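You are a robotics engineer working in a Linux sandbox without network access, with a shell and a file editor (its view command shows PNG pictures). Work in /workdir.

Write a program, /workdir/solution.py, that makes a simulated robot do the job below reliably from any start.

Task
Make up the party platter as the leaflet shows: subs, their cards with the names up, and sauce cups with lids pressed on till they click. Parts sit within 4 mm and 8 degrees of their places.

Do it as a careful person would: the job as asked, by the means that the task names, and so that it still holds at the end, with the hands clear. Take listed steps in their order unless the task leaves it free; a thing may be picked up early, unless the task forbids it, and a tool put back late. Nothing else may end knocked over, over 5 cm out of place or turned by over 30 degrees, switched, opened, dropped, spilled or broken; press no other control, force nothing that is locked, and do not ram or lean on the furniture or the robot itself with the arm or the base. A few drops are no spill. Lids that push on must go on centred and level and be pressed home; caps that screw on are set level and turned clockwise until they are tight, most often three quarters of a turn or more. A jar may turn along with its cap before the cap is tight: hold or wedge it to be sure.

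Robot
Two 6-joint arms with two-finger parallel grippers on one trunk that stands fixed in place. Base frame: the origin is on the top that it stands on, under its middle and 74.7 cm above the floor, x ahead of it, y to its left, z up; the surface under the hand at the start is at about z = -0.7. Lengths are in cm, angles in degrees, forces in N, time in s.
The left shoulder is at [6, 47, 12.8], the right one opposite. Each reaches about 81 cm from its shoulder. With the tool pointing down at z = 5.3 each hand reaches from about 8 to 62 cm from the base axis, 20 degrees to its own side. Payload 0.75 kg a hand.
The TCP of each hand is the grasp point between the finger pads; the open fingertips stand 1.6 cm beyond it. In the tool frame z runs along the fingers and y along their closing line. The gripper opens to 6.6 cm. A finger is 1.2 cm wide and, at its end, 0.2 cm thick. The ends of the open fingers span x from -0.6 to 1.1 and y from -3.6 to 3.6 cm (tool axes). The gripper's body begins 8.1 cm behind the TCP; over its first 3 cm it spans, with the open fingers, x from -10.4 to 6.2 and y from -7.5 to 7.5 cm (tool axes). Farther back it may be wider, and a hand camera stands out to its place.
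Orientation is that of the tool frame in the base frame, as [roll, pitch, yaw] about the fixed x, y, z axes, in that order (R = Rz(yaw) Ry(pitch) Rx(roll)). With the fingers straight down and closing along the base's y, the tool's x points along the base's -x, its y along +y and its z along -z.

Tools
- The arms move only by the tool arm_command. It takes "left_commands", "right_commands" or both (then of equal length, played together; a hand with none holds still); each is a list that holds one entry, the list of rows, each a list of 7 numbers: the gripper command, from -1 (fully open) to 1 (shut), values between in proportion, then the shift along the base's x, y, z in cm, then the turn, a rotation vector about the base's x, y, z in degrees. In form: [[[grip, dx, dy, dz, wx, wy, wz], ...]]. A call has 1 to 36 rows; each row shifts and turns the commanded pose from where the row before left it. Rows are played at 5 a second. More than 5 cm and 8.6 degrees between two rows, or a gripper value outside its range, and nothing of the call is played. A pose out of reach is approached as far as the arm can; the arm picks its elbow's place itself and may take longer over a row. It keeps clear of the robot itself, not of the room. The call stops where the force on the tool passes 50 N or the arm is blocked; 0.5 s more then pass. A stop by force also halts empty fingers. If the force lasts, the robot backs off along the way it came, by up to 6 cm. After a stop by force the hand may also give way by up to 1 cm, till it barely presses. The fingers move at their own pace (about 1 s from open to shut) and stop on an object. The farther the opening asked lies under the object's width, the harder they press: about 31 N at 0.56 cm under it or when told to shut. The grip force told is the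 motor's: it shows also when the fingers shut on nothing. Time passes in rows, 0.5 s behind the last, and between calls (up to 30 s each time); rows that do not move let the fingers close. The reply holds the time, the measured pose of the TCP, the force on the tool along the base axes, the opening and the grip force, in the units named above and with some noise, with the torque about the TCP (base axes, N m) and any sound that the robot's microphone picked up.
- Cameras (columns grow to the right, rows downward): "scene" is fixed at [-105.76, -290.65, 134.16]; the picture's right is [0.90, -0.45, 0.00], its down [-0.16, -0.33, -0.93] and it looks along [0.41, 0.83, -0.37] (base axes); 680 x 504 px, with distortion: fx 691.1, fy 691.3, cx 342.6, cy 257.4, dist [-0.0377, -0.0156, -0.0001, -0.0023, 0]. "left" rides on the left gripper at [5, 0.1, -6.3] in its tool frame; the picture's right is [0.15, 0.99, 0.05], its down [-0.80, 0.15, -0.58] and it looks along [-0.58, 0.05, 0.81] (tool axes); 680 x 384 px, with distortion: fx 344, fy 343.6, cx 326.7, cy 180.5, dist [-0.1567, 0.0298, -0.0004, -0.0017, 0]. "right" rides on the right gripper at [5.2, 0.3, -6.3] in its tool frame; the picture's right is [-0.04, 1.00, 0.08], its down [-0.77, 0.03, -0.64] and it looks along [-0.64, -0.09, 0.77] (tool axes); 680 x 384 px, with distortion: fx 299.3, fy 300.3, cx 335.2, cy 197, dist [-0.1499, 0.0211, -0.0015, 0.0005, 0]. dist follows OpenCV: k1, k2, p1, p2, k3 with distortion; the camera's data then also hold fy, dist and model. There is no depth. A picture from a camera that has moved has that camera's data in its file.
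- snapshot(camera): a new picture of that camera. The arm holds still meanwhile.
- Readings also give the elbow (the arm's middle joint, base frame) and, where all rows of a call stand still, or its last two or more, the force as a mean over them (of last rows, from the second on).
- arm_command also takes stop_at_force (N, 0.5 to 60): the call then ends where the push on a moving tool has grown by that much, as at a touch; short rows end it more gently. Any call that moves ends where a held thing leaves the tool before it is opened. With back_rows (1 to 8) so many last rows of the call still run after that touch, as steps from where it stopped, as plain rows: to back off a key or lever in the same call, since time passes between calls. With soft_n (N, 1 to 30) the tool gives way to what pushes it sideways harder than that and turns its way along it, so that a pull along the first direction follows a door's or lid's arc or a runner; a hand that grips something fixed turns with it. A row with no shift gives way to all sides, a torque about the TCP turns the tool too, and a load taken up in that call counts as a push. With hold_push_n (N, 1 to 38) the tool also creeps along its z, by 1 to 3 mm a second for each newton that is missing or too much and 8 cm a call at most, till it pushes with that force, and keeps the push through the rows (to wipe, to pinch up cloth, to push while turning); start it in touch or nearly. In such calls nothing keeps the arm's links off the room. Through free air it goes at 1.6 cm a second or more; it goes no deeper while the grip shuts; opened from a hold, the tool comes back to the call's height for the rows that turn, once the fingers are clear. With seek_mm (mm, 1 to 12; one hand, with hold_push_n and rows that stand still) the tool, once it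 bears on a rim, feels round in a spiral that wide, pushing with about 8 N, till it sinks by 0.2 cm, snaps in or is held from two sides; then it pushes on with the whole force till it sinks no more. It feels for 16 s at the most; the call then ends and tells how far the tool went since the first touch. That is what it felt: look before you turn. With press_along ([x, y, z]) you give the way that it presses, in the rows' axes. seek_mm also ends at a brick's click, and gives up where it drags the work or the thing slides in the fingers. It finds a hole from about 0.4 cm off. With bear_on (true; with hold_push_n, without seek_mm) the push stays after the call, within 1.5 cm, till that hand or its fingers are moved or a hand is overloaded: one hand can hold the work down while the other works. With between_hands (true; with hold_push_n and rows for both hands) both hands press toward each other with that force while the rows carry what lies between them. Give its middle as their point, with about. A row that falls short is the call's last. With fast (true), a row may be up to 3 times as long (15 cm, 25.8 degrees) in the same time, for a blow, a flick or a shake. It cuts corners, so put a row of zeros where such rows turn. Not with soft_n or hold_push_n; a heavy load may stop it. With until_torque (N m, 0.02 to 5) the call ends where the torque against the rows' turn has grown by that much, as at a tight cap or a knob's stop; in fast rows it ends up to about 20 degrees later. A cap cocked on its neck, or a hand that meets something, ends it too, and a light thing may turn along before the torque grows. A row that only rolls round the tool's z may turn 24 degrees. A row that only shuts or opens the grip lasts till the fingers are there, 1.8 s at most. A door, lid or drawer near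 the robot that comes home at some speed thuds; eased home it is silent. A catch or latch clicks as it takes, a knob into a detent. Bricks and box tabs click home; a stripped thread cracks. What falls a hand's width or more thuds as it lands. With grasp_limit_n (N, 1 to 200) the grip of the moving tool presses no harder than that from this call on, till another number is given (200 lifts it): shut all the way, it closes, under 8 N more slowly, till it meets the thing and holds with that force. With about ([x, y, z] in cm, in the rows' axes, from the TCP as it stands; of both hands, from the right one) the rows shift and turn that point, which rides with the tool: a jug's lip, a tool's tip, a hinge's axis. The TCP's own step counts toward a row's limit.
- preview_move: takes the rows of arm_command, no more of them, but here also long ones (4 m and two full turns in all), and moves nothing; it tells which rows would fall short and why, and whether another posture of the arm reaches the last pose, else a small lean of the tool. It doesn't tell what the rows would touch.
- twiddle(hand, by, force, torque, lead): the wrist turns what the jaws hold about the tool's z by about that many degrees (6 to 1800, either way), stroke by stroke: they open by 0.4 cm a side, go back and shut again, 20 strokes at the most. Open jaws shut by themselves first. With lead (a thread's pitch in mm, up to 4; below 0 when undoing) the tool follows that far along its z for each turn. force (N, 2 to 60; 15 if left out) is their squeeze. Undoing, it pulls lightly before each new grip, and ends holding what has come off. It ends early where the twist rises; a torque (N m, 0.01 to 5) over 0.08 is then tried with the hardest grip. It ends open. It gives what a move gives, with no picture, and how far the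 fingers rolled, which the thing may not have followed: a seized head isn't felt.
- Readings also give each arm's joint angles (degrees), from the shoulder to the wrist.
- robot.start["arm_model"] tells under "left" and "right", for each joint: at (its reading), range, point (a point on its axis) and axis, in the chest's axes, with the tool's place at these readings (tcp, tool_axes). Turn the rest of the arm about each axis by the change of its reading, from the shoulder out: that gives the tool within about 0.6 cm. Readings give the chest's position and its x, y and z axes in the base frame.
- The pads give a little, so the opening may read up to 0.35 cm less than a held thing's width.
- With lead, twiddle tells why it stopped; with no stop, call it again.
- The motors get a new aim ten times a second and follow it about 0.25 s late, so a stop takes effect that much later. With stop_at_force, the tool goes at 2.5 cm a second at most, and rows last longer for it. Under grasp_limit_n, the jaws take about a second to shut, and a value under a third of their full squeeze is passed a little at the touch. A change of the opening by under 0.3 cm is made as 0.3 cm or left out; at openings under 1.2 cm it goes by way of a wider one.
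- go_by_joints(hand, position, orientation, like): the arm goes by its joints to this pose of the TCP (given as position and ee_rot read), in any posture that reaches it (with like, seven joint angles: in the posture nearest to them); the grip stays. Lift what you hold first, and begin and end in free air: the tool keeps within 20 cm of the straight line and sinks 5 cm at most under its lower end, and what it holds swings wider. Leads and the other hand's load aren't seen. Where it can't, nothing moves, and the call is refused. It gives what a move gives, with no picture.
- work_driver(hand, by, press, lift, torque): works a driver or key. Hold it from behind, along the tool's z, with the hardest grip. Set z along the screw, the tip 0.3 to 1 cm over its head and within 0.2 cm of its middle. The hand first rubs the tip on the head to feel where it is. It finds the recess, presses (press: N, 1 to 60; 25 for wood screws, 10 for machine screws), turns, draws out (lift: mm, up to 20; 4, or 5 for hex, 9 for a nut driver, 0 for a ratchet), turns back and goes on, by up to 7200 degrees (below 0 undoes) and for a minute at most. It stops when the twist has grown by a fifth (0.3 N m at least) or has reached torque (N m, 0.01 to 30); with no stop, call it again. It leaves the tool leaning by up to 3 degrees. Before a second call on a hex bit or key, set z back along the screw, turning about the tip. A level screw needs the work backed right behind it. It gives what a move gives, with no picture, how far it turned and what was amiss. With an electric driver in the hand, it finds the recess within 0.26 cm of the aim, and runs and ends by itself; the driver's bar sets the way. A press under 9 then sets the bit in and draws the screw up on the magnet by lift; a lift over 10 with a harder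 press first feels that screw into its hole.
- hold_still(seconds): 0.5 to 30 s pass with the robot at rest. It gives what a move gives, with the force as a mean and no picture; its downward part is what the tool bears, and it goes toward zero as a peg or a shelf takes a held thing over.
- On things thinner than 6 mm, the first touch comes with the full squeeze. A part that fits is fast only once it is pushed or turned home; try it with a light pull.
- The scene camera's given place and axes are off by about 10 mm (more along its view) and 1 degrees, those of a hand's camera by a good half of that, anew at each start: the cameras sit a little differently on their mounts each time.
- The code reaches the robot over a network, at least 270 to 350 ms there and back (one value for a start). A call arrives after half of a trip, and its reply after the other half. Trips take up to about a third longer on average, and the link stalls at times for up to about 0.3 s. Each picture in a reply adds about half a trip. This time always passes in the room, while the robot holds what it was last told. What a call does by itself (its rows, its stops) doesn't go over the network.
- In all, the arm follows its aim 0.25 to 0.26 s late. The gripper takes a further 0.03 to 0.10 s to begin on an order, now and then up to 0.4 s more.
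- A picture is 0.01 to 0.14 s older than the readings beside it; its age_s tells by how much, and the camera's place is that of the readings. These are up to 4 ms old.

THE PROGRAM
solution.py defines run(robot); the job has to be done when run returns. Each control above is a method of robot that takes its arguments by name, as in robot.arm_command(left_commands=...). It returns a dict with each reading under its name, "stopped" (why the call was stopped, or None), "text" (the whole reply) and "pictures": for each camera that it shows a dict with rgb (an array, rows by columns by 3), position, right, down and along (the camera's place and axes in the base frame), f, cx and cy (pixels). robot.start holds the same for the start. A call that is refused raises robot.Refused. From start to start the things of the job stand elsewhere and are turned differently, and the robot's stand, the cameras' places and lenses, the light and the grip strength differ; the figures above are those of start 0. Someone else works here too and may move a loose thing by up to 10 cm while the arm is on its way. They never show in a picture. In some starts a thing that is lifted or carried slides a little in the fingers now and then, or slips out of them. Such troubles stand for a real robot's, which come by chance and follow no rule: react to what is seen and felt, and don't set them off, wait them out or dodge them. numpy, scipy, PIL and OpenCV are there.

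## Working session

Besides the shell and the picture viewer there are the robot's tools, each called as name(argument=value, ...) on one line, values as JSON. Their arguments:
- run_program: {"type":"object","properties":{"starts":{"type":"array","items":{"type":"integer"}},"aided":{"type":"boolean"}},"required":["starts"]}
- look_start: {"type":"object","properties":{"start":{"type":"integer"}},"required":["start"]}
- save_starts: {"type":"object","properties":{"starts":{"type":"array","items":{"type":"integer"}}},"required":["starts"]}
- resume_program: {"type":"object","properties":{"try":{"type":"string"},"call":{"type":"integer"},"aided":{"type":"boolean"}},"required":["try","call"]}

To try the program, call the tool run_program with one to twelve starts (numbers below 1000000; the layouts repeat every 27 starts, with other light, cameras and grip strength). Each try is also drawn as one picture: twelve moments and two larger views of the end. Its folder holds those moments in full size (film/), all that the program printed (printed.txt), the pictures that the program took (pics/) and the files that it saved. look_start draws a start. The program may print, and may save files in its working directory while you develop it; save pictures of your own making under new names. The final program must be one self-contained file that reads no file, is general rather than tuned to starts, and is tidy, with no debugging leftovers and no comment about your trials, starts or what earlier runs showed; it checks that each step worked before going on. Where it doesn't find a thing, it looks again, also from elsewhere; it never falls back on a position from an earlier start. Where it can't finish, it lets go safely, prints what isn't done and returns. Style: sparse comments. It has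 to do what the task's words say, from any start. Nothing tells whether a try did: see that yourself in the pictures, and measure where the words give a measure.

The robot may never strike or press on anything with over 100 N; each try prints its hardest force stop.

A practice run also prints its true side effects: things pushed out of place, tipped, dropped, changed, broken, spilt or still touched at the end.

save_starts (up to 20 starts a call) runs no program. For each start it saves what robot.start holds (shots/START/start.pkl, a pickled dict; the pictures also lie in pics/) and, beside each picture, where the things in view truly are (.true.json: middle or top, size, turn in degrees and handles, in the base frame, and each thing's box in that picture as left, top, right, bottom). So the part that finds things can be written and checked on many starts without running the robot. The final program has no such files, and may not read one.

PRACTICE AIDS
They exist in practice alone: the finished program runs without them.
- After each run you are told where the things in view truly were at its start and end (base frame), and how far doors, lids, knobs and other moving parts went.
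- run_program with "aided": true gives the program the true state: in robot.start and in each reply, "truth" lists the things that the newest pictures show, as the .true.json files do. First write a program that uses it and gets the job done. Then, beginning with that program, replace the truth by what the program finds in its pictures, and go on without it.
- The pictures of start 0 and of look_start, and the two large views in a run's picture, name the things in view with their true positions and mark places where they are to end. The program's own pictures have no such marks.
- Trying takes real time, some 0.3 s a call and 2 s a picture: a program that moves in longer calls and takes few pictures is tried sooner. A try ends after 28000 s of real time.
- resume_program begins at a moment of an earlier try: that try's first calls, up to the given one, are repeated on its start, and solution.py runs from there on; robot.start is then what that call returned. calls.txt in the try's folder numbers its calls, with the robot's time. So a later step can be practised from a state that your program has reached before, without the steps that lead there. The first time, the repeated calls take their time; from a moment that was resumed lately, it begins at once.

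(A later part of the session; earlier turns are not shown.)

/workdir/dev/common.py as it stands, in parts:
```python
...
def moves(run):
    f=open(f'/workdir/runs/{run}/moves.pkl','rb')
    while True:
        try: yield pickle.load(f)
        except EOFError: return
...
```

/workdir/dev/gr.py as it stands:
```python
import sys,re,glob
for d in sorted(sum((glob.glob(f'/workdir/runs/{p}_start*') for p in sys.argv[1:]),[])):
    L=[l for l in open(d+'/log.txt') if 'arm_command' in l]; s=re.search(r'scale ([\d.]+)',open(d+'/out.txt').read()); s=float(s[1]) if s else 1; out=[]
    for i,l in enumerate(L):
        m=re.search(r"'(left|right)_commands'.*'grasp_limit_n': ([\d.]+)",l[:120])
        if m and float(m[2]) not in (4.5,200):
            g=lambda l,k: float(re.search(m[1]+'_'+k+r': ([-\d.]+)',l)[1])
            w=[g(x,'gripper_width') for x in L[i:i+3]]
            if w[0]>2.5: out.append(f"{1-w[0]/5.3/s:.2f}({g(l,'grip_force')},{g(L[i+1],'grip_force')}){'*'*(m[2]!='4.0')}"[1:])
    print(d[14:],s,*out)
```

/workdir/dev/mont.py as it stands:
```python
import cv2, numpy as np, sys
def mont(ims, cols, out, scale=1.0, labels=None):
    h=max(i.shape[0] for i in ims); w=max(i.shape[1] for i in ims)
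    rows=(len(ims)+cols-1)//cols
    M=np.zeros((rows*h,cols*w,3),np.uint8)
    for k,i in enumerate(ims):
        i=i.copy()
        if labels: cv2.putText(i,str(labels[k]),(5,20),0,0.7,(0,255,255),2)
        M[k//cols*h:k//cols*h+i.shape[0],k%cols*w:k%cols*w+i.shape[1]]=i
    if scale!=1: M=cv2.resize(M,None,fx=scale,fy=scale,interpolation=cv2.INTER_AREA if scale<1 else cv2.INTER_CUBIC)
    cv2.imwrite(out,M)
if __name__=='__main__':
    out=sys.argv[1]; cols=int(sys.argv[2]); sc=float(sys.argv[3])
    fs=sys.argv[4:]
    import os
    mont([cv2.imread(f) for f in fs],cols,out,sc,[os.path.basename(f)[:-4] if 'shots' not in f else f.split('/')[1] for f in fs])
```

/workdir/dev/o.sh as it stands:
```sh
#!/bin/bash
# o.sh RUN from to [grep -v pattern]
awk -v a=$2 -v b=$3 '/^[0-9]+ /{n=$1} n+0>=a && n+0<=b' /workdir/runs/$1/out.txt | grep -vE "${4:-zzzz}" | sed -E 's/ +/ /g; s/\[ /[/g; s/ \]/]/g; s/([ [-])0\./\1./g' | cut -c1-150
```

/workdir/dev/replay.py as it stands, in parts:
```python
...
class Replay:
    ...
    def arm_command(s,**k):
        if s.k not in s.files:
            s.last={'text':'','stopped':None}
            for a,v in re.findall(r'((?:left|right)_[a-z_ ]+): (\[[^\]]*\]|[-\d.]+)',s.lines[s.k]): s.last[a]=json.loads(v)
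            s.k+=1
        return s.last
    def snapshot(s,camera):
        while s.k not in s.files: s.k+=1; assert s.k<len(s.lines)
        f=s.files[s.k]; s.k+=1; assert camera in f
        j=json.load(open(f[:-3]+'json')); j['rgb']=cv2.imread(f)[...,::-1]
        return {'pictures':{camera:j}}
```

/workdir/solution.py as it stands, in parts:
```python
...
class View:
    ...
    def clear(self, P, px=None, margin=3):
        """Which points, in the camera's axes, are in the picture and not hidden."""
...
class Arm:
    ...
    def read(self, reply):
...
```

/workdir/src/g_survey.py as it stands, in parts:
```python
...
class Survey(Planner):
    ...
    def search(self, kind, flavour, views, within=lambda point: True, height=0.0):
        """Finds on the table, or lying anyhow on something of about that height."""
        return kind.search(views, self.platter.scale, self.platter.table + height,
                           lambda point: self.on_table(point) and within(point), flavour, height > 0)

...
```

```bash
cd /workdir && python3 dev/gr.py 031; dev/o.sh 031_start91 100 200 | cut -c1-170 | head -70; cat dev/lg.py
```

```text
031_start1 1.015 .10(4.1,3.6) .09(2.9,3.0) .07(2.7,1.9) .14(8.2,5.2) .11(4.2,3.9) .11(4.1,4.4)
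031_start11 0.893 .09(3.6,4.6) .08(3.7,3.0) .09(4.6,3.7) .12(3.0,3.4) .07(2.9,2.4) .11(3.4,4.8) .11(10.5,5.7) .07(2.7,2.6)
031_start2 0.988 .07(2.8,2.5) .07(3.3,4.0)* .06(2.8,2.0) .08(2.6,2.8) .06(2.0,2.0) .08(3.6,3.5) .06(3.2,2.1) .06(2.4,2.9) .06(2.6,2.6) .05(4.3,3.7)*
031_start22 0.884 .05(4.4,4.4) .10(3.5,3.2) .04(2.9,3.3) .05(4.5,4.6) .05(3.3,3.7) .05(4.8,4.3) .03(2.9,3.4)
031_start27 0.999 .10(2.1,6.1) .02(3.9,3.8) .08(3.3,3.3) .11(2.7,4.1) .07(3.2,3.0) .10(4.4,4.3) .11(7.0,5.1) .08(4.2,4.1)
031_start3 1.014 .10(1.5,4.3) .09(2.7,3.4) .03(1.6,1.9) .11(12.6,2.4) .10(4.9,3.9) .09(3.6,3.8)
031_start6 0.913 .11(2.0,2.4) .13(3.7,3.6) .11(0.9,3.6) .13(3.6,3.7) .11(2.8,3.0) .19(8.8,4.6) .14(2.9,2.7)
031_start91 0.98 .10(2.6,0.1) .11(6.6,0.8) .14(5.0,3.6)* .13(3.7,3.5) .12(2.4,2.1) .17(14.2,4.9) .10(2.4,4.7) .06(9.4,4.0) .10(3.2,2.9)
109 make_leg == ham sub left cost .3 last True at [17.03 17.21 2.13] lean 1 t 158.1
111 confirm ham sub l 1 40 1.0 [.07 .03 .16 .68 -.68 -.15] | err [.14 .02 .21] yaw 0 tilt 2/0
114 confirm ham sub l 1 80 1.0 [-. -.04 -.11 -1.11 -1.42 .19] | err [.14 -.02 .11] yaw 1 tilt 3/0
119 move 9 [.03 .05 .04 .17 -.22 -.03] F [-. -1. 2.] 
121 !! stopped in row 5 (left hand): the held thing left the tool; the commanded pose is now the measured one 
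Trying again: stopped in row 5 (left hand): the held thing left the tool; the commanded pose is now the measured one
122 find_again 
126 make_leg == ham sub left cost .5 last True at [17.77 26.97 2.11] lean 1 t 220.6
128 confirm ham sub l 1 42 1.0 [.04 .06 .21 1.88 .26 -.06] | err [.04 .1 .24] yaw -0 tilt 3/0
130 confirm ham sub l 1 84 .98 [.04 -.04 -.14 2.01 -1.26 .09] | err [.08 .06 .1] yaw -0 tilt 5/0
133 move 9 [-. .1 -.04 -.1 .04 -.1] F [. -. 2.] 
140 check_hold ham sub l 1 76 .94 [.01 .02 -.5 .65 .15 -.15] | err [.03 .03 .04] yaw -0 tilt 1/2
140 platter_in l 7 221 1.0 [.02 -.02 .06 -.05 .06 -.] | err [.02 -.02 .06] yaw 0 tilt 0/0
140 platter_in r 7 281 .98 [. -.01 . -.02 . .02] | err [. -.01 .] yaw 0 tilt 0/0
147 move 5 [-.01 -.07 .15 -.34 -.24 -.07] F [1. -1. 1.] 
148 move 3 [-.1 -. -.02 .03 .15 -.08] F [-2. 2. 1.] 
148 release w 4.09
153 platter_in l 7 294 1.0 [.01 .01 .05 -.08 .05 .02] | err [. .01 .05] yaw 0 tilt 0/0
153 platter_in r 7 277 .98 [. -.01 .01 -.03 .02 .01] | err [. -.01 .01] yaw 0 tilt 0/0
153 confirm ham sub l 2 66 .87 [-. -.02 -.1 -1.14 1.58 .49] | err [.2 .09 .03] yaw -0 tilt 2/0
153 make_leg == ham sub left cost .7 last True at [17.46 17.57 2.16] lean 4 t 275.2
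156 confirm ham sub l 2 0 .0 [. . . . . .] | err [4.29 -4.25 .09] yaw 0 tilt 4/0
156 find_again 
160 make_leg == ham sub left cost .7 last True at [13.19 21.74 2.16] lean 1 t 295.2
162 confirm ham sub l 1 42 1.0 [. -.04 .12 -1.17 .64 .07] | err [.03 -.12 .21] yaw 0 tilt 2/0
164 confirm ham sub l 1 84 .98 [.05 .02 -.11 -2.41 .98 -.21] | err [.08 -.1 .1] yaw -0 tilt 5/0
167 move 10 [-.02 .03 -.09 -.16 .22 .1] F [1. -. 2.] 
174 check_hold ham sub l 1 75 .89 [-. .04 -.21 -.35 .02 -.43] | err [.03 -.04 .01] yaw -0 tilt 1/1
174 platter_in l 7 202 1.0 [. -. .03 -.04 -.03 -.05] | err [.01 .01 .03] yaw 0 tilt 0/0
174 platter_in r 7 240 .95 [-.01 -.01 .04 -.03 -.01 .01] | err [-.01 . .04] yaw 0 tilt 0/0
181 move 4 [.03 .05 -.06 .1 .21 -.16] F [. -. 1.] 
182 move 3 [-.04 .08 -.03 .01 . -.08] F [1. -1. 1.] 
182 release w 4.42
187 platter_in l 7 285 1.0 [.02 . .04 -.07 .04 -.08] | err [.02 .01 .04] yaw 0 tilt 0/0
187 platter_in r 7 231 .94 [-.01 -.01 .03 -.05 . .01] | err [-.01 . .03] yaw 0 tilt 0/0
187 confirm ham sub l 2 62 .82 [-.02 .1 -.02 -.89 -.5 .27] | err [.12 .02 .11] yaw 1 tilt 1/0
187 make_leg == turkey sub left cost 1.2 last True at [53.23 40.56 3.14] lean 8 t 348.9
190 confirm turkey sub l 1 42 1.0 [-.06 -.04 .12 .29 .84 .3] | err [-.1 -.01 .09] yaw -0 tilt 2/0
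193 confirm turkey sub l 1 84 1.0 [.06 .01 -.11 -2.32 .86 -.27] | err [-.04 . -.02] yaw -0 tilt 4/0
198 move 9 [.02 -.11 .2 .07 -.2 -.36] F [. -. 2.] 
import sys,re
run,hand,a,b=sys.argv[1],sys.argv[2],int(sys.argv[3]),int(sys.argv[4])
for l in open(f'/workdir/runs/{run}/log.txt'):
    n=int(l.split()[0])
    if a<=n<=b:
        g=lambda k:(re.search(hand+'_'+k+r': ([^|]*)',l) or [0,''])[1].strip().replace(', ',' ')
        extra=[x.strip()[:150] for x in l.split('|')[1:] if not x.strip().startswith(('left_','right_','left joints','right joints'))]
        print(l.split('time_s')[0].replace('arm_command ','').replace('_commands','').strip()[:110],g('position'),g('ft_force'),g('gripper_width'),g('grip_force'),g('joint angles') if len(sys.argv)>5 else '',*extra)
```

```bash
cd /workdir && python3 dev/lg.py 031_start91 left 119 122 | cut -c1-220; python3 dev/lg.py 031_start91 left 133 150 | cut -c1-200; ls runs/031_start91; cat runs/031_start91/printed.txt | tail -20 | cut -c1-300; grep -n "release w" runs/031_start91/out.txt
```

```text
119 {'left': (11, -1.0)} None [16.91 17.34 3.42] [0.1 -2.0 1.9] 6.61 0.0 
120 {'left': (4, 1.0), 'grasp_limit_n': 4.0} None [16.94 17.39 3.34] [0.4 -1.3 1.6] 4.65 2.6 
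121 {'left': (5, 1.0)} stopped in row 5 (left hand): the held thing left the tool; the commanded pose is now t [16.91 17.3 6.17] [-0.2 1.2 -0.5] 2.13 0.1  stopped in row 5 (left hand): the held thing left the tool; the c
122 {'left': (4, 1.0), 'grasp_limit_n': 4.0} None [16.96 17.26 6.27] [-0.6 1.4 1.8] 0.0 25.7 
133 {'left': (11, -1.0)} None [17.63 27.27 3.39] [0.7 0.3 1.9] 6.61 0.1 
134 {'left': (4, 1.0), 'grasp_limit_n': 4.0} None [17.67 27.44 3.2] [0.3 1.0 2.1] 4.62 6.6 
135 {'left': (5, 1.0)} None [17.58 27.52 5.75] [0.4 0.2 -3.1] 4.0 0.8 
136 {'left': (25, 1.0)} None [43.42 10.69 5.83] [-0.3 -0.2 0.0] 4.09 4.3 
137 {'left': (3, 1.0)} None [43.6 10.69 5.93] [-5.2 4.8 -1.1] 4.09 3.9 
138 {'right': (25, -1.0)} None [43.6 10.69 5.93] [-6.3 5.6 -1.0] 4.09 3.5 
139 snapshot {'camera': 'right'} None taken     
140 snapshot {'camera': 'left'} None taken     
141 {'left': (2, 1.0)} None [43.53 10.64 5.59] [7.3 -6.7 -2.1] 4.09 4.5 
142 {'left': (3, 1.0)} None [43.55 10.62 5.59] [-0.9 1.2 -3.0] 4.09 4.2 
143 {'left': (3, 1.0)} None [43.41 10.57 5.59] [-2.9 2.5 -1.8] 4.09 3.7 
144 {'left': (3, 1.0)} None [43.53 10.68 5.57] [-1.4 0.6 -2.2] 4.09 4.1 
145 {'left': (3, 1.0)} None [43.59 10.65 5.83] [-3.8 3.9 -1.3] 4.09 4.4 
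146 {'left': (3, 1.0)} None [43.61 10.57 5.82] [2.7 -2.1 -0.2] 4.09 4.3 
147 {'left': (7, 1.0)} None [43.57 10.57 4.89] [0.5 -1.2 1.2] 4.09 4.2 
148 {'left': (5, 1.0)} None [43.48 10.64 4.17] [-1.3 1.5 0.7] 4.09 3.7 
149 {'left': (1, -0.91)} None [43.51 10.67 4.14] [-3.7 2.5 1.0] 6.3 0.0 
150 {'left': (8, -0.91)} None [43.36 10.84 9.19] [1.3 -0.8 -2.2] 6.3 0.1 
calls.txt
ck
film
film.png
log.txt
moves.pkl
out.txt
ov
pics
printed.txt
rec.pkl
solution.py
start.pkl
The platter is made up.
18:148 release w 4.09
34:182 release w 4.42
47:209 release w 4.51
58:232 release w 4.59
68:258 release w 4.14
83:289 release w 4.34
94:309 release w 4.56
104:328 release w 4.65
116:359 release w 0.14
126:378 release w 0.14
145:413 release w 0.14
206:589 release w 0.14
219:618 release w 4.84
234:650 release w 4.98
249:682 release w 4.9
262:709 release w 4.93
275:736 release w 5.77
290:767 release w 5.82
306:805 release w 5.85
322:838 release w 5.77
```

```bash
cd /workdir && printf 'def run(robot):\n    robot.hold_still(seconds=0.5)\n' > solution.py; sed -n 119,124p runs/031_start91/calls.txt | cut -c1-120
```

```text
119 203.7 s arm_command
120 206.1 s arm_command
121 209.1 s arm_command
122 210.8 s arm_command
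123 213.8 s arm_command
124 214.2 s snapshot
```

resume_program(try="031_start91", call=122, aided=true)

```text
start 91: the program ran to its end; ended at 212 s after 1 calls; force stops 0; side effects: the hand isn't clear of pp ham1; picture: runs/033_start91/film.png
truly, at the start (base frame, cm): party platter middle [38.8, 0.0, 0.6], turned -84.0 degrees; ham sub middle [17.4, 26.7, 2.2], turned 16.0 degrees; ham sub middle [16.6, 17.0, 2.2], turned -52.0 degrees; ham card middle [48.6, -29.4, 4.0], turned 98.0 degrees; turkey sub middle [52.9, 40.3, 3.3], turned 130.0 degrees; turkey sub middle [38.3, 57.6, 2.2], turned -174.0 degrees; turkey card middle [53.2, -28.7, 4.0], turned -82.0 degrees; veggie sub middle [47.9, 26.0, 3.3], turned -102.0 degrees; veggie sub middle [22.7, 41.7, 2.7], turned 104.0 degrees; veggie card middle [57.8, -28.0, 4.0], turned -82.0 degrees; marinara sauce cup middle [25.4, -44.5, 1.5], turned -154.0 degrees; garlic sauce cup middle [16.4, 3.6, 1.5], turned 113.0 degrees; pesto sauce cup middle [50.9, -48.6, 1.5], turned 102.0 degrees; honey mustard sauce cup middle [12.6, -11.4, 1.5], turned -173.0 degrees; sauce lid middle [14.3, -20.3, 0.2], turned 98.0 degrees; sauce lid middle [32.1, -58.0, 0.2], turned 115.0 degrees
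truly, at the end (base frame, cm): party platter middle [38.8, 0.0, 0.6], turned -84.0 degrees; ham sub middle [17.4, 26.7, 2.2], turned 16.0 degrees; ham sub middle [16.9, 17.2, 2.2], turned -51.0 degrees; ham card middle [48.6, -29.4, 4.0], turned 98.0 degrees; turkey sub middle [52.9, 40.3, 3.3], turned 130.0 degrees; turkey sub middle [38.3, 57.6, 2.2], turned -174.0 degrees; turkey card middle [53.2, -28.7, 4.0], turned -82.0 degrees; veggie sub middle [47.9, 26.0, 3.3], turned -102.0 degrees; veggie sub middle [22.7, 41.7, 2.7], turned 104.0 degrees; veggie card middle [57.8, -28.0, 4.0], turned -82.0 degrees; marinara sauce cup middle [25.4, -44.5, 1.5], turned -154.0 degrees; garlic sauce cup middle [16.4, 3.6, 1.5], turned 113.0 degrees; pesto sauce cup middle [50.9, -48.6, 1.5], turned 102.0 degrees; honey mustard sauce cup middle [12.6, -11.4, 1.5], turned -173.0 degrees; sauce lid middle [14.3, -20.3, 0.2], turned 98.0 degrees; sauce lid middle [32.1, -58.0, 0.2], turned 115.0 degrees
```

resume_program(try="031_start91", call=134)

```text
start 91: the program ran to its end; ended at 243 s after 1 calls; force stops 0; side effects: pp ham0 is still touched; picture: runs/034_start91/film.png
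truly, at the start (base frame, cm): party platter middle [38.8, 0.0, 0.6], turned -84.0 degrees; ham sub middle [17.4, 26.7, 2.2], turned 16.0 degrees; ham sub middle [16.6, 17.0, 2.2], turned -52.0 degrees; ham card middle [48.6, -29.4, 4.0], turned 98.0 degrees; turkey sub middle [52.9, 40.3, 3.3], turned 130.0 degrees; turkey sub middle [38.3, 57.6, 2.2], turned -174.0 degrees; turkey card middle [53.2, -28.7, 4.0], turned -82.0 degrees; veggie sub middle [47.9, 26.0, 3.3], turned -102.0 degrees; veggie sub middle [22.7, 41.7, 2.7], turned 104.0 degrees; veggie card middle [57.8, -28.0, 4.0], turned -82.0 degrees; marinara sauce cup middle [25.4, -44.5, 1.5], turned -154.0 degrees; garlic sauce cup middle [16.4, 3.6, 1.5], turned 113.0 degrees; pesto sauce cup middle [50.9, -48.6, 1.5], turned 102.0 degrees; honey mustard sauce cup middle [12.6, -11.4, 1.5], turned -173.0 degrees; sauce lid middle [14.3, -20.3, 0.2], turned 98.0 degrees; sauce lid middle [32.1, -58.0, 0.2], turned 115.0 degrees
truly, at the end (base frame, cm): party platter middle [38.8, 0.0, 0.6], turned -84.0 degrees; ham sub middle [17.4, 27.0, 2.2], turned 16.0 degrees; ham sub middle [17.1, 17.4, 2.2], turned -52.0 degrees; ham card middle [48.6, -29.4, 4.0], turned 98.0 degrees; turkey sub middle [52.9, 40.3, 3.3], turned 130.0 degrees; turkey sub middle [38.3, 57.6, 2.2], turned -174.0 degrees; turkey card middle [53.2, -28.7, 4.0], turned -82.0 degrees; veggie sub middle [47.9, 26.0, 3.3], turned -102.0 degrees; veggie sub middle [22.7, 41.7, 2.7], turned 104.0 degrees; veggie card middle [57.8, -28.0, 4.0], turned -82.0 degrees; marinara sauce cup middle [25.4, -44.5, 1.5], turned -154.0 degrees; garlic sauce cup middle [16.4, 3.6, 1.5], turned 113.0 degrees; pesto sauce cup middle [50.9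, -48.6, 1.5], turned 102.0 degrees; honey mustard sauce cup middle [12.6, -11.4, 1.5], turned -173.0 degrees; sauce lid middle [14.3, -20.3, 0.2], turned 98.0 degrees; sauce lid middle [32.1, -58.0, 0.2], turned 115.0 degrees
```

```bash
cd /workdir/dev && python3 - <<'E'
from common import *
ms=[m for m in moves('031_start91') if m['n'] in (135,136)]
rows=[[[round(x,4) for x in r] for r in m['rows']] for m in ms]
open('/workdir/solution.py','w').write(f'''ROWS={rows}
def run(robot):
    show=lambda r: print(r['left_gripper_width'], r['left_grip_force'], r['stopped'])
    show(robot.arm_command(left_commands=[ROWS[0]]))
    show(robot.hold_still(seconds=0.5))
''')
print(rows[0])
E
```

```text
[[1.0, 0.094, -0.2301, 0.9787, -0.8843, -0.4594, -0.6287], [1.0, -0.02, -0.0003, 0.6618, -0.0359, 0.043, -0.0627], [1.0, -0.0182, 0.0006, 0.6107, -0.0319, 0.0381, -0.0587], [1.0, -0.0179, 0.0015, 0.6105, -0.0307, 0.0366, -0.0594], [1.0, 0.0, 0.0, 0.0, 0.0, 0.0, 0.0]]
```

resume_program(try="031_start91", call=134)

```text
start 91: the program ran to its end; ended at 245 s after 2 calls; force stops 0; side effects: pp ham0 broken; pp ham0 is still touched; picture: runs/035_start91/film.png
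truly, at the start (base frame, cm): party platter middle [38.8, 0.0, 0.6], turned -84.0 degrees; ham sub middle [17.4, 26.7, 2.2], turned 16.0 degrees; ham sub middle [16.6, 17.0, 2.2], turned -52.0 degrees; ham card middle [48.6, -29.4, 4.0], turned 98.0 degrees; turkey sub middle [52.9, 40.3, 3.3], turned 130.0 degrees; turkey sub middle [38.3, 57.6, 2.2], turned -174.0 degrees; turkey card middle [53.2, -28.7, 4.0], turned -82.0 degrees; veggie sub middle [47.9, 26.0, 3.3], turned -102.0 degrees; veggie sub middle [22.7, 41.7, 2.7], turned 104.0 degrees; veggie card middle [57.8, -28.0, 4.0], turned -82.0 degrees; marinara sauce cup middle [25.4, -44.5, 1.5], turned -154.0 degrees; garlic sauce cup middle [16.4, 3.6, 1.5], turned 113.0 degrees; pesto sauce cup middle [50.9, -48.6, 1.5], turned 102.0 degrees; honey mustard sauce cup middle [12.6, -11.4, 1.5], turned -173.0 degrees; sauce lid middle [14.3, -20.3, 0.2], turned 98.0 degrees; sauce lid middle [32.1, -58.0, 0.2], turned 115.0 degrees
truly, at the end (base frame, cm): party platter middle [38.8, 0.0, 0.6], turned -84.0 degrees; ham sub middle [17.4, 27.1, 4.3], turned 16.0 degrees; ham sub middle [17.1, 17.4, 2.2], turned -52.0 degrees; ham card middle [48.6, -29.4, 4.0], turned 98.0 degrees; turkey sub middle [52.9, 40.3, 3.3], turned 130.0 degrees; turkey sub middle [38.3, 57.6, 2.2], turned -174.0 degrees; turkey card middle [53.2, -28.7, 4.0], turned -82.0 degrees; veggie sub middle [47.9, 26.0, 3.3], turned -102.0 degrees; veggie sub middle [22.7, 41.7, 2.7], turned 104.0 degrees; veggie card middle [57.8, -28.0, 4.0], turned -82.0 degrees; marinara sauce cup middle [25.4, -44.5, 1.5], turned -154.0 degrees; garlic sauce cup middle [16.4, 3.6, 1.5], turned 113.0 degrees; pesto sauce cup middle [50.9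, -48.6, 1.5], turned 102.0 degrees; honey mustard sauce cup middle [12.6, -11.4, 1.5], turned -173.0 degrees; sauce lid middle [14.3, -20.3, 0.2], turned 98.0 degrees; sauce lid middle [32.1, -58.0, 0.2], turned 115.0 degrees
4.0 1.0 None
4.09 4.7 None
```

```bash
cd /workdir && python3 - <<'E'
s=open('solution.py').read().split('def run')[0]
open('solution.py','w').write(s+'''def run(robot):
    show=lambda r: print(r['left_gripper_width'], r['left_grip_force'], r['stopped'])
    g=1-2*4.5/6.6
    for rows in ROWS:
        show(robot.arm_command(left_commands=[[[g]+r[1:] for r in rows]]))
        show(robot.hold_still(seconds=0.5))
''')
E
```

```text
(no output)
```

resume_program(try="031_start91", call=134)

```text
start 91: the program ran to its end; ended at 252 s after 4 calls; force stops 0; side effects: none; picture: runs/036_start91/film.png
truly, at the start (base frame, cm): party platter middle [38.8, 0.0, 0.6], turned -84.0 degrees; ham sub middle [17.4, 26.7, 2.2], turned 16.0 degrees; ham sub middle [16.6, 17.0, 2.2], turned -52.0 degrees; ham card middle [48.6, -29.4, 4.0], turned 98.0 degrees; turkey sub middle [52.9, 40.3, 3.3], turned 130.0 degrees; turkey sub middle [38.3, 57.6, 2.2], turned -174.0 degrees; turkey card middle [53.2, -28.7, 4.0], turned -82.0 degrees; veggie sub middle [47.9, 26.0, 3.3], turned -102.0 degrees; veggie sub middle [22.7, 41.7, 2.7], turned 104.0 degrees; veggie card middle [57.8, -28.0, 4.0], turned -82.0 degrees; marinara sauce cup middle [25.4, -44.5, 1.5], turned -154.0 degrees; garlic sauce cup middle [16.4, 3.6, 1.5], turned 113.0 degrees; pesto sauce cup middle [50.9, -48.6, 1.5], turned 102.0 degrees; honey mustard sauce cup middle [12.6, -11.4, 1.5], turned -173.0 degrees; sauce lid middle [14.3, -20.3,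 0.2], turned 98.0 degrees; sauce lid middle [32.1, -58.0, 0.2], turned 115.0 degrees
truly, at the end (base frame, cm): party platter middle [34.5, -4.2, 0.6], turned -84.0 degrees; ham sub middle [17.3, 27.4, 2.2], turned 18.0 degrees; ham sub middle [17.1, 17.4, 2.2], turned -52.0 degrees; ham card middle [48.6, -29.4, 4.0], turned 98.0 degrees; turkey sub middle [52.9, 40.3, 3.3], turned 130.0 degrees; turkey sub middle [38.3, 57.6, 2.2], turned -174.0 degrees; turkey card middle [53.2, -28.7, 4.0], turned -82.0 degrees; veggie sub middle [47.9, 26.0, 3.3], turned -102.0 degrees; veggie sub middle [22.7, 41.7, 2.7], turned 104.0 degrees; veggie card middle [57.8, -28.0, 4.0], turned -82.0 degrees; marinara sauce cup middle [25.4, -44.5, 1.5], turned -154.0 degrees; garlic sauce cup middle [16.4, 3.6, 1.5], turned 113.0 degrees; pesto sauce cup middle [50.9, -48.6, 1.5], turned 102.0 degrees; honey mustard sauce cup middle [12.6, -11.4, 1.5], turned -173.0 degrees; sauce lid middle [14.3, -20.3, 0.2], turned 98.0 degrees; sauce lid middle [32.1, -58.0, 0.2], turned 115.0 degrees
4.48 0.0 None
4.48 0.0 None
4.48 0.0 None
4.48 0.0 None
```

```bash
cd /workdir && cat > dev/gr2.py <<'E'
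import sys,re,glob
for d in sorted(sum((glob.glob(f'/workdir/runs/{p}_start*') for p in sys.argv[1:]),[])):
    try: L=[l for l in open(d+'/log.txt') if 'arm_command' in l]
    except: continue
    s=re.search(r'scale ([\d.]+)',open(d+'/out.txt').read())
    if not s: continue
    s=float(s[1]); out=[]; n=0
    for i,l in enumerate(L):
        m=re.search(r"'(left|right)_commands'.*'grasp_limit_n': ([\d.]+)",l[:120])
        if m and float(m[2]) not in (4.5,200):
            g=lambda l,k: float(re.search(m[1]+'_'+k+r': ([-\d.]+)',l)[1])
            w=[]
            for x in L[i:i+40]:
                mm=re.search("'"+m[1]+r"_commands': \(\d+, ([-\d.]+)\)",x[:100])
                if mm and float(mm[1])<-0.6 and w: break
                if mm and w and g(x,'gripper_width')>w[0]+0.5: break
                w.append(g(x,'gripper_width'))
            if w[0]>2.5:
                n+=1
                if w[0]-min(w)>0.12 or w[0]<0.85*5.3*s: out.append(f"{l.split()[0]}:{1-w[0]/5.3/s:.2f}>{1-w[min(1,len(w)-1)]/5.3/s:.2f}>{1-min(w)/5.3/s:.2f}{'*'*(m[2]!='4.0')}".replace('0.','.'))
    print(d[14:],n,*out)
E
python3 dev/gr2.py 028 029 030 031
```

```text
028_start1 6
028_start2 10 119:.07>.13>1.00
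028_start4 4
028_start5 8 149:.02>.09>.09
028_start6 8 198:.15>.17>.17 240:.20>.22>.22 296:.23>.21>.23 325:.17>.17>.17 346:.20>.20>.20
030_start1 6
030_start11 5 235:.17>.15>.17
030_start16 11 167:.15>.14>.15 213:.09>.12>.12 343:.09>.15>.15 730:.12>.17>.17
030_start18 7
030_start19 7
030_start2 8
030_start22 4
030_start3 7
030_start4 8
030_start6 7 141:.16>.15>.16 172:.12>.17>.17 201:.12>.19>.19 293:.17>.17>.17
030_start8 6 241:.01>.07>.07
030_start91 4 173:.16>.15>.16
031_start1 6
031_start11 8
031_start2 10 116:.07>.07>1.00 131:.07>.10>.10*
031_start22 7
031_start27 8
031_start3 6
031_start6 7 174:.11>.15>.15 265:.19>.19>.19
031_start91 9 120:.10>.59>1.00 134:.11>.23>.23 244:.17>.20>.20 274:.10>.16>.16 302:.06>.12>.12
```

```bash
cd /workdir && grep -E "GRIP|!!" runs/032_start6/out.txt | cut -c1-300; grep -n "grasp_limit" runs/032_start6/log.txt | cut -c1-20 | tr '\n' ' '; python3 dev/lg.py 032_start6 left 115 135 | cut -c1-160
```

```text
117   !! stopped in row 4 (left hand): the held thing left the tool; the commanded pose is now the measured one  
126   !! stopped in row 4 (left hand): the held thing left the tool; the commanded pose is now the measured one  
136   !! stopped in row 4 (right hand): the held thing left the tool; the commanded pose is now the measured one  
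6:115 arm_command {' 8:117 arm_command {' 15:124 arm_command { 17:126 arm_command { 25:134 arm_command { 27:136 arm_command { 115 {'left': (4, -0.5), 'grasp_limit_n': 4.0} None [20.38 30.76 4.15] [0.7 -1.3 -0.4] 5.11 0.0  head pan, tilt: [-11.6, 59.9]
116 {'left': (3, -0.5)} None [20.38 30.76 4.15] [0.2 -1.6 -0.5] 5.11 0.1  head pan, tilt: [-11.6, 59.9]
117 {'left': (4, -0.4), 'grasp_limit_n': 4.0} stopped in row 4 (left hand): the held thing left the tool; the  [20.32 30.75 4.16] [0.2 0.0 0.1] 4.64 0.8  head p
118 {'left': (17, -1.0)} None [49.52 29.45 10.77] [-6.5 2.5 -1.3] 6.59 0.0  head pan, tilt: [-11.6, 59.9]
119 snapshot {'camera': 'left'} None taken     
120 {'left': (19, -1.0)} None [49.17 28.48 9.13] [0.9 -0.2 1.5] 6.59 0.1  head pan, tilt: [-11.6, 59.9]
121 {'left': (3, -1.0)} None [49.11 28.33 9.14] [2.7 -1.8 1.0] 6.59 0.1  head pan, tilt: [-11.6, 59.9]
122 snapshot {'camera': 'left'} None taken     
123 {'left': (13, -1.0)} None [49.97 28.65 4.0] [1.1 -0.4 1.8] 6.59 0.1  head pan, tilt: [-11.6, 59.9]
124 {'left': (4, -0.5), 'grasp_limit_n': 4.0} None [49.95 28.92 3.8] [-2.6 1.9 1.2] 4.9 0.8  head pan, tilt: [-11.6, 59.9]
125 {'left': (3, -0.5)} None [49.95 28.92 3.8] [-3.3 1.4 0.3] 4.86 1.0  head pan, tilt: [-11.6, 59.9]
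126 {'left': (4, -0.4), 'grasp_limit_n': 4.0} stopped in row 4 (left hand): the held thing left the tool; the  [50.05 28.87 3.84] [0.3 0.3 0.3] 4.54 2.4  head p
127 {'left': (31, -0.4)} None [28.56 48.2 21.59] [4.0 -0.5 0.8] 4.64 0.7  head pan, tilt: [-11.6, 59.9]
128 {'right': (27, -1.0)} None [28.5 48.18 21.66] [4.9 -0.6 0.8] 4.64 0.5  head pan, tilt: [-11.6, 59.9]
129 snapshot {'camera': 'right'} None taken     
130 {'right': (20, -1.0)} None [28.5 48.18 21.66] [4.1 0.3 0.8] 4.64 1.0  head pan, tilt: [-11.6, 59.9]
131 {'right': (3, -1.0)} None [28.5 48.18 21.66] [4.6 -0.7 0.4] 4.64 0.9  head pan, tilt: [-11.6, 59.9]
132 snapshot {'camera': 'right'} None taken     
133 {'right': (12, -1.0)} None [28.49 48.18 21.66] [3.9 0.5 0.5] 4.64 0.3  head pan, tilt: [-11.6, 59.9]
134 {'right': (4, -0.5), 'grasp_limit_n': 4.0} None [28.49 48.18 21.66] [3.8 -0.7 1.1] 4.64 0.2  head pan, tilt: [-11.6, 59.9]
135 {'right': (3, -0.5)} None [28.49 48.18 21.66] [3.9 0.5 1.3] 4.64 1.1  head pan, tilt: [-11.6, 59.9]
```

```bash
cd /workdir && python3 - <<'E'
s=open('solution.py').read().split('def run')[0]
open('solution.py','w').write(s+'''def run(robot):
    out=[]
    def go(w,n=1,**k):
        r=robot.arm_command(left_commands=[[[1-2*w/6.6]+[0]*6]*n],**k)
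        out.append(f"{r['time_s']}:{w}>{r['left_gripper_width']}/{r['left_grip_force']}{'!' if r['stopped'] else ''}")
    def flush(t):
        print(t,*out); out.clear()
    for lim in (4,3,2):
        go(0,1,grasp_limit_n=lim)
        for _ in range(7): go(0)
        go(6.6); flush(lim)
    go(5.5,1,grasp_limit_n=200)
    for w in (5.19,4.88,4.88,4.57,4.57,4.57,6.6): go(w)
    flush('steps')
    for w in (4.7,4.7,4.7,6.6,4.5,4.5,4.5,6.6,4.35,4.35,4.35,6.6): go(w)
    flush('direct')
''')
E
```

```text
(no output)
```

resume_program(try="031_start91", call=133)

```text
start 91: the program ran to its end; ended at 294 s after 47 calls; force stops 0; side effects: the hand isn't clear of pp ham0; picture: runs/037_start91/film.png
truly, at the start (base frame, cm): party platter middle [38.8, 0.0, 0.6], turned -84.0 degrees; ham sub middle [17.4, 26.7, 2.2], turned 16.0 degrees; ham sub middle [16.6, 17.0, 2.2], turned -52.0 degrees; ham card middle [48.6, -29.4, 4.0], turned 98.0 degrees; turkey sub middle [52.9, 40.3, 3.3], turned 130.0 degrees; turkey sub middle [38.3, 57.6, 2.2], turned -174.0 degrees; turkey card middle [53.2, -28.7, 4.0], turned -82.0 degrees; veggie sub middle [47.9, 26.0, 3.3], turned -102.0 degrees; veggie sub middle [22.7, 41.7, 2.7], turned 104.0 degrees; veggie card middle [57.8, -28.0, 4.0], turned -82.0 degrees; marinara sauce cup middle [25.4, -44.5, 1.5], turned -154.0 degrees; garlic sauce cup middle [16.4, 3.6, 1.5], turned 113.0 degrees; pesto sauce cup middle [50.9, -48.6, 1.5], turned 102.0 degrees; honey mustard sauce cup middle [12.6, -11.4, 1.5], turned -173.0 degrees; sauce lid middle [14.3, -20.3, 0.2], turned 98.0 degrees; sauce lid middle [32.1, -58.0, 0.2], turned 115.0 degrees
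truly, at the end (base frame, cm): party platter middle [38.8, 0.0, 0.6], turned -84.0 degrees; ham sub middle [17.5, 27.0, 2.2], turned 16.0 degrees; ham sub middle [17.1, 17.4, 2.2], turned -52.0 degrees; ham card middle [48.6, -29.4, 4.0], turned 98.0 degrees; turkey sub middle [52.9, 40.3, 3.3], turned 130.0 degrees; turkey sub middle [38.3, 57.6, 2.2], turned -174.0 degrees; turkey card middle [53.2, -28.7, 4.0], turned -82.0 degrees; veggie sub middle [47.9, 26.0, 3.3], turned -102.0 degrees; veggie sub middle [22.7, 41.7, 2.7], turned 104.0 degrees; veggie card middle [57.8, -28.0, 4.0], turned -82.0 degrees; marinara sauce cup middle [25.4, -44.5, 1.5], turned -154.0 degrees; garlic sauce cup middle [16.4, 3.6, 1.5], turned 113.0 degrees; pesto sauce cup middle [50.9, -48.6, 1.5], turned 102.0 degrees; honey mustard sauce cup middle [12.6, -11.4, 1.5], turned -173.0 degrees; sauce lid middle [14.3, -20.3, 0.2], turned 98.0 degrees; sauce lid middle [32.1, -58.0, 0.2], turned 115.0 degrees
4 241.0:0>4.76/7.6 242.6:0>4.34/5.2 243.7:0>4.34/4.8 244.7:0>4.34/5.0 245.7:0>4.34/4.8 246.7:0>4.34/4.7 247.7:0>4.34/4.3 248.7:0>4.34/5.0 250.2:6.6>6.61/0.2
3 252.3:0>4.9/1.7 253.3:0>4.56/2.2 254.3:0>4.56/2.6 255.3:0>4.56/3.0 256.4:0>4.56/3.1 257.4:0>4.56/2.6 258.4:0>4.56/2.5 259.4:0>4.56/2.5 260.8:6.6>6.58/0.1
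2 262.9:0>4.82/3.8 263.9:0>4.73/2.1 264.9:0>4.73/2.4 265.9:0>4.73/1.5 266.9:0>4.73/1.5 267.9:0>4.73/1.7 268.9:0>4.73/2.0 269.9:0>4.73/1.4 271.3:6.6>6.61/0.1
steps 272.6:5.5>5.49/0.0 273.6:5.19>5.21/0.1 274.7:4.88>4.76/1.8! 275.7:4.88>4.76/1.5 277.0:4.57>4.54/2.7! 278.0:4.57>4.54/2.9 279.0:4.57>4.54/2.6 280.4:6.6>6.61/0.1
direct 281.7:4.7>4.76/1.8 282.7:4.7>4.76/1.4 283.7:4.7>4.76/1.7 284.9:6.6>6.55/0.0 286.3:4.5>4.34/3.9! 287.3:4.5>4.34/4.5 288.4:4.5>4.34/4.7 289.6:6.6>6.61/0.1 290.8:4.35>4.42/3.8 291.8:4.35>4.42/4.0 292.8:4.35>4.42/3.9 294.2:6.6>6.61/0.0
```

```bash
cd /workdir && python3 - <<'E'
s=open('solution.py').read().split('def run')[0]
open('solution.py','w').write(s+'''def run(robot):
    show=lambda r: print(r['time_s'], r['left_gripper_width'], r['left_grip_force'], r['stopped'])
    show(robot.arm_command(left_commands=[[[1]+[0]*6]*2]))
    for rows in ROWS:
        show(robot.arm_command(left_commands=[rows]))
        r=robot.snapshot(camera='left'); print([t['centre'] for t in r['truth'] if t['name']=='ham sub'])
        r=robot.hold_still(seconds=0.5); show(r); print(r['left_position'])
''')
E
```

```text
(no output)
```

resume_program(try="031_start91", call=134, aided=true)

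```text
start 91: the program ran to its end; ended at 254 s after 7 calls; force stops 0; side effects: pp ham0 is still touched; picture: runs/038_start91/film.png
truly, at the start (base frame, cm): party platter middle [38.8, 0.0, 0.6], turned -84.0 degrees; ham sub middle [17.4, 26.7, 2.2], turned 16.0 degrees; ham sub middle [16.6, 17.0, 2.2], turned -52.0 degrees; ham card middle [48.6, -29.4, 4.0], turned 98.0 degrees; turkey sub middle [52.9, 40.3, 3.3], turned 130.0 degrees; turkey sub middle [38.3, 57.6, 2.2], turned -174.0 degrees; turkey card middle [53.2, -28.7, 4.0], turned -82.0 degrees; veggie sub middle [47.9, 26.0, 3.3], turned -102.0 degrees; veggie sub middle [22.7, 41.7, 2.7], turned 104.0 degrees; veggie card middle [57.8, -28.0, 4.0], turned -82.0 degrees; marinara sauce cup middle [25.4, -44.5, 1.5], turned -154.0 degrees; garlic sauce cup middle [16.4, 3.6, 1.5], turned 113.0 degrees; pesto sauce cup middle [50.9, -48.6, 1.5], turned 102.0 degrees; honey mustard sauce cup middle [12.6, -11.4, 1.5], turned -173.0 degrees; sauce lid middle [14.3, -20.3, 0.2], turned 98.0 degrees; sauce lid middle [32.1, -58.0, 0.2], turned 115.0 degrees
truly, at the end (base frame, cm): party platter middle [38.8, 0.0, 0.6], turned -84.0 degrees; ham sub middle [43.6, 10.8, 4.7], turned -84.0 degrees; ham sub middle [17.1, 17.4, 2.2], turned -52.0 degrees; ham card middle [48.6, -29.4, 4.0], turned 98.0 degrees; turkey sub middle [52.9, 40.3, 3.3], turned 130.0 degrees; turkey sub middle [38.3, 57.6, 2.2], turned -174.0 degrees; turkey card middle [53.2, -28.7, 4.0], turned -82.0 degrees; veggie sub middle [22.7, 41.7, 2.7], turned 104.0 degrees; veggie card middle [57.8, -28.0, 4.0], turned -82.0 degrees; marinara sauce cup middle [25.4, -44.5, 1.5], turned -154.0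 degrees; garlic sauce cup middle [16.4, 3.6, 1.5], turned 113.0 degrees; pesto sauce cup middle [50.9, -48.6, 1.5], turned 102.0 degrees; honey mustard sauce cup middle [12.6, -11.4, 1.5], turned -173.0 degrees; sauce lid middle [14.3, -20.3, 0.2], turned 98.0 degrees; sauce lid middle [32.1, -58.0, 0.2], turned 115.0 degrees; sauce lid middle [6.6, -26.5, 0.2], turned -5.0 degrees
242.8 4.34 4.0 None
244.6 4.31 4.1 None
[[17.4, 27.1, 4.4], [17.1, 17.4, 2.2]]
246.4 4.31 3.8 None
[17.6, 27.53, 5.57]
252.2 4.31 4.2 None
[[43.6, 10.8, 4.7], [17.1, 17.4, 2.2]]
254.0 4.31 3.8 None
[43.57, 10.74, 5.84]
```

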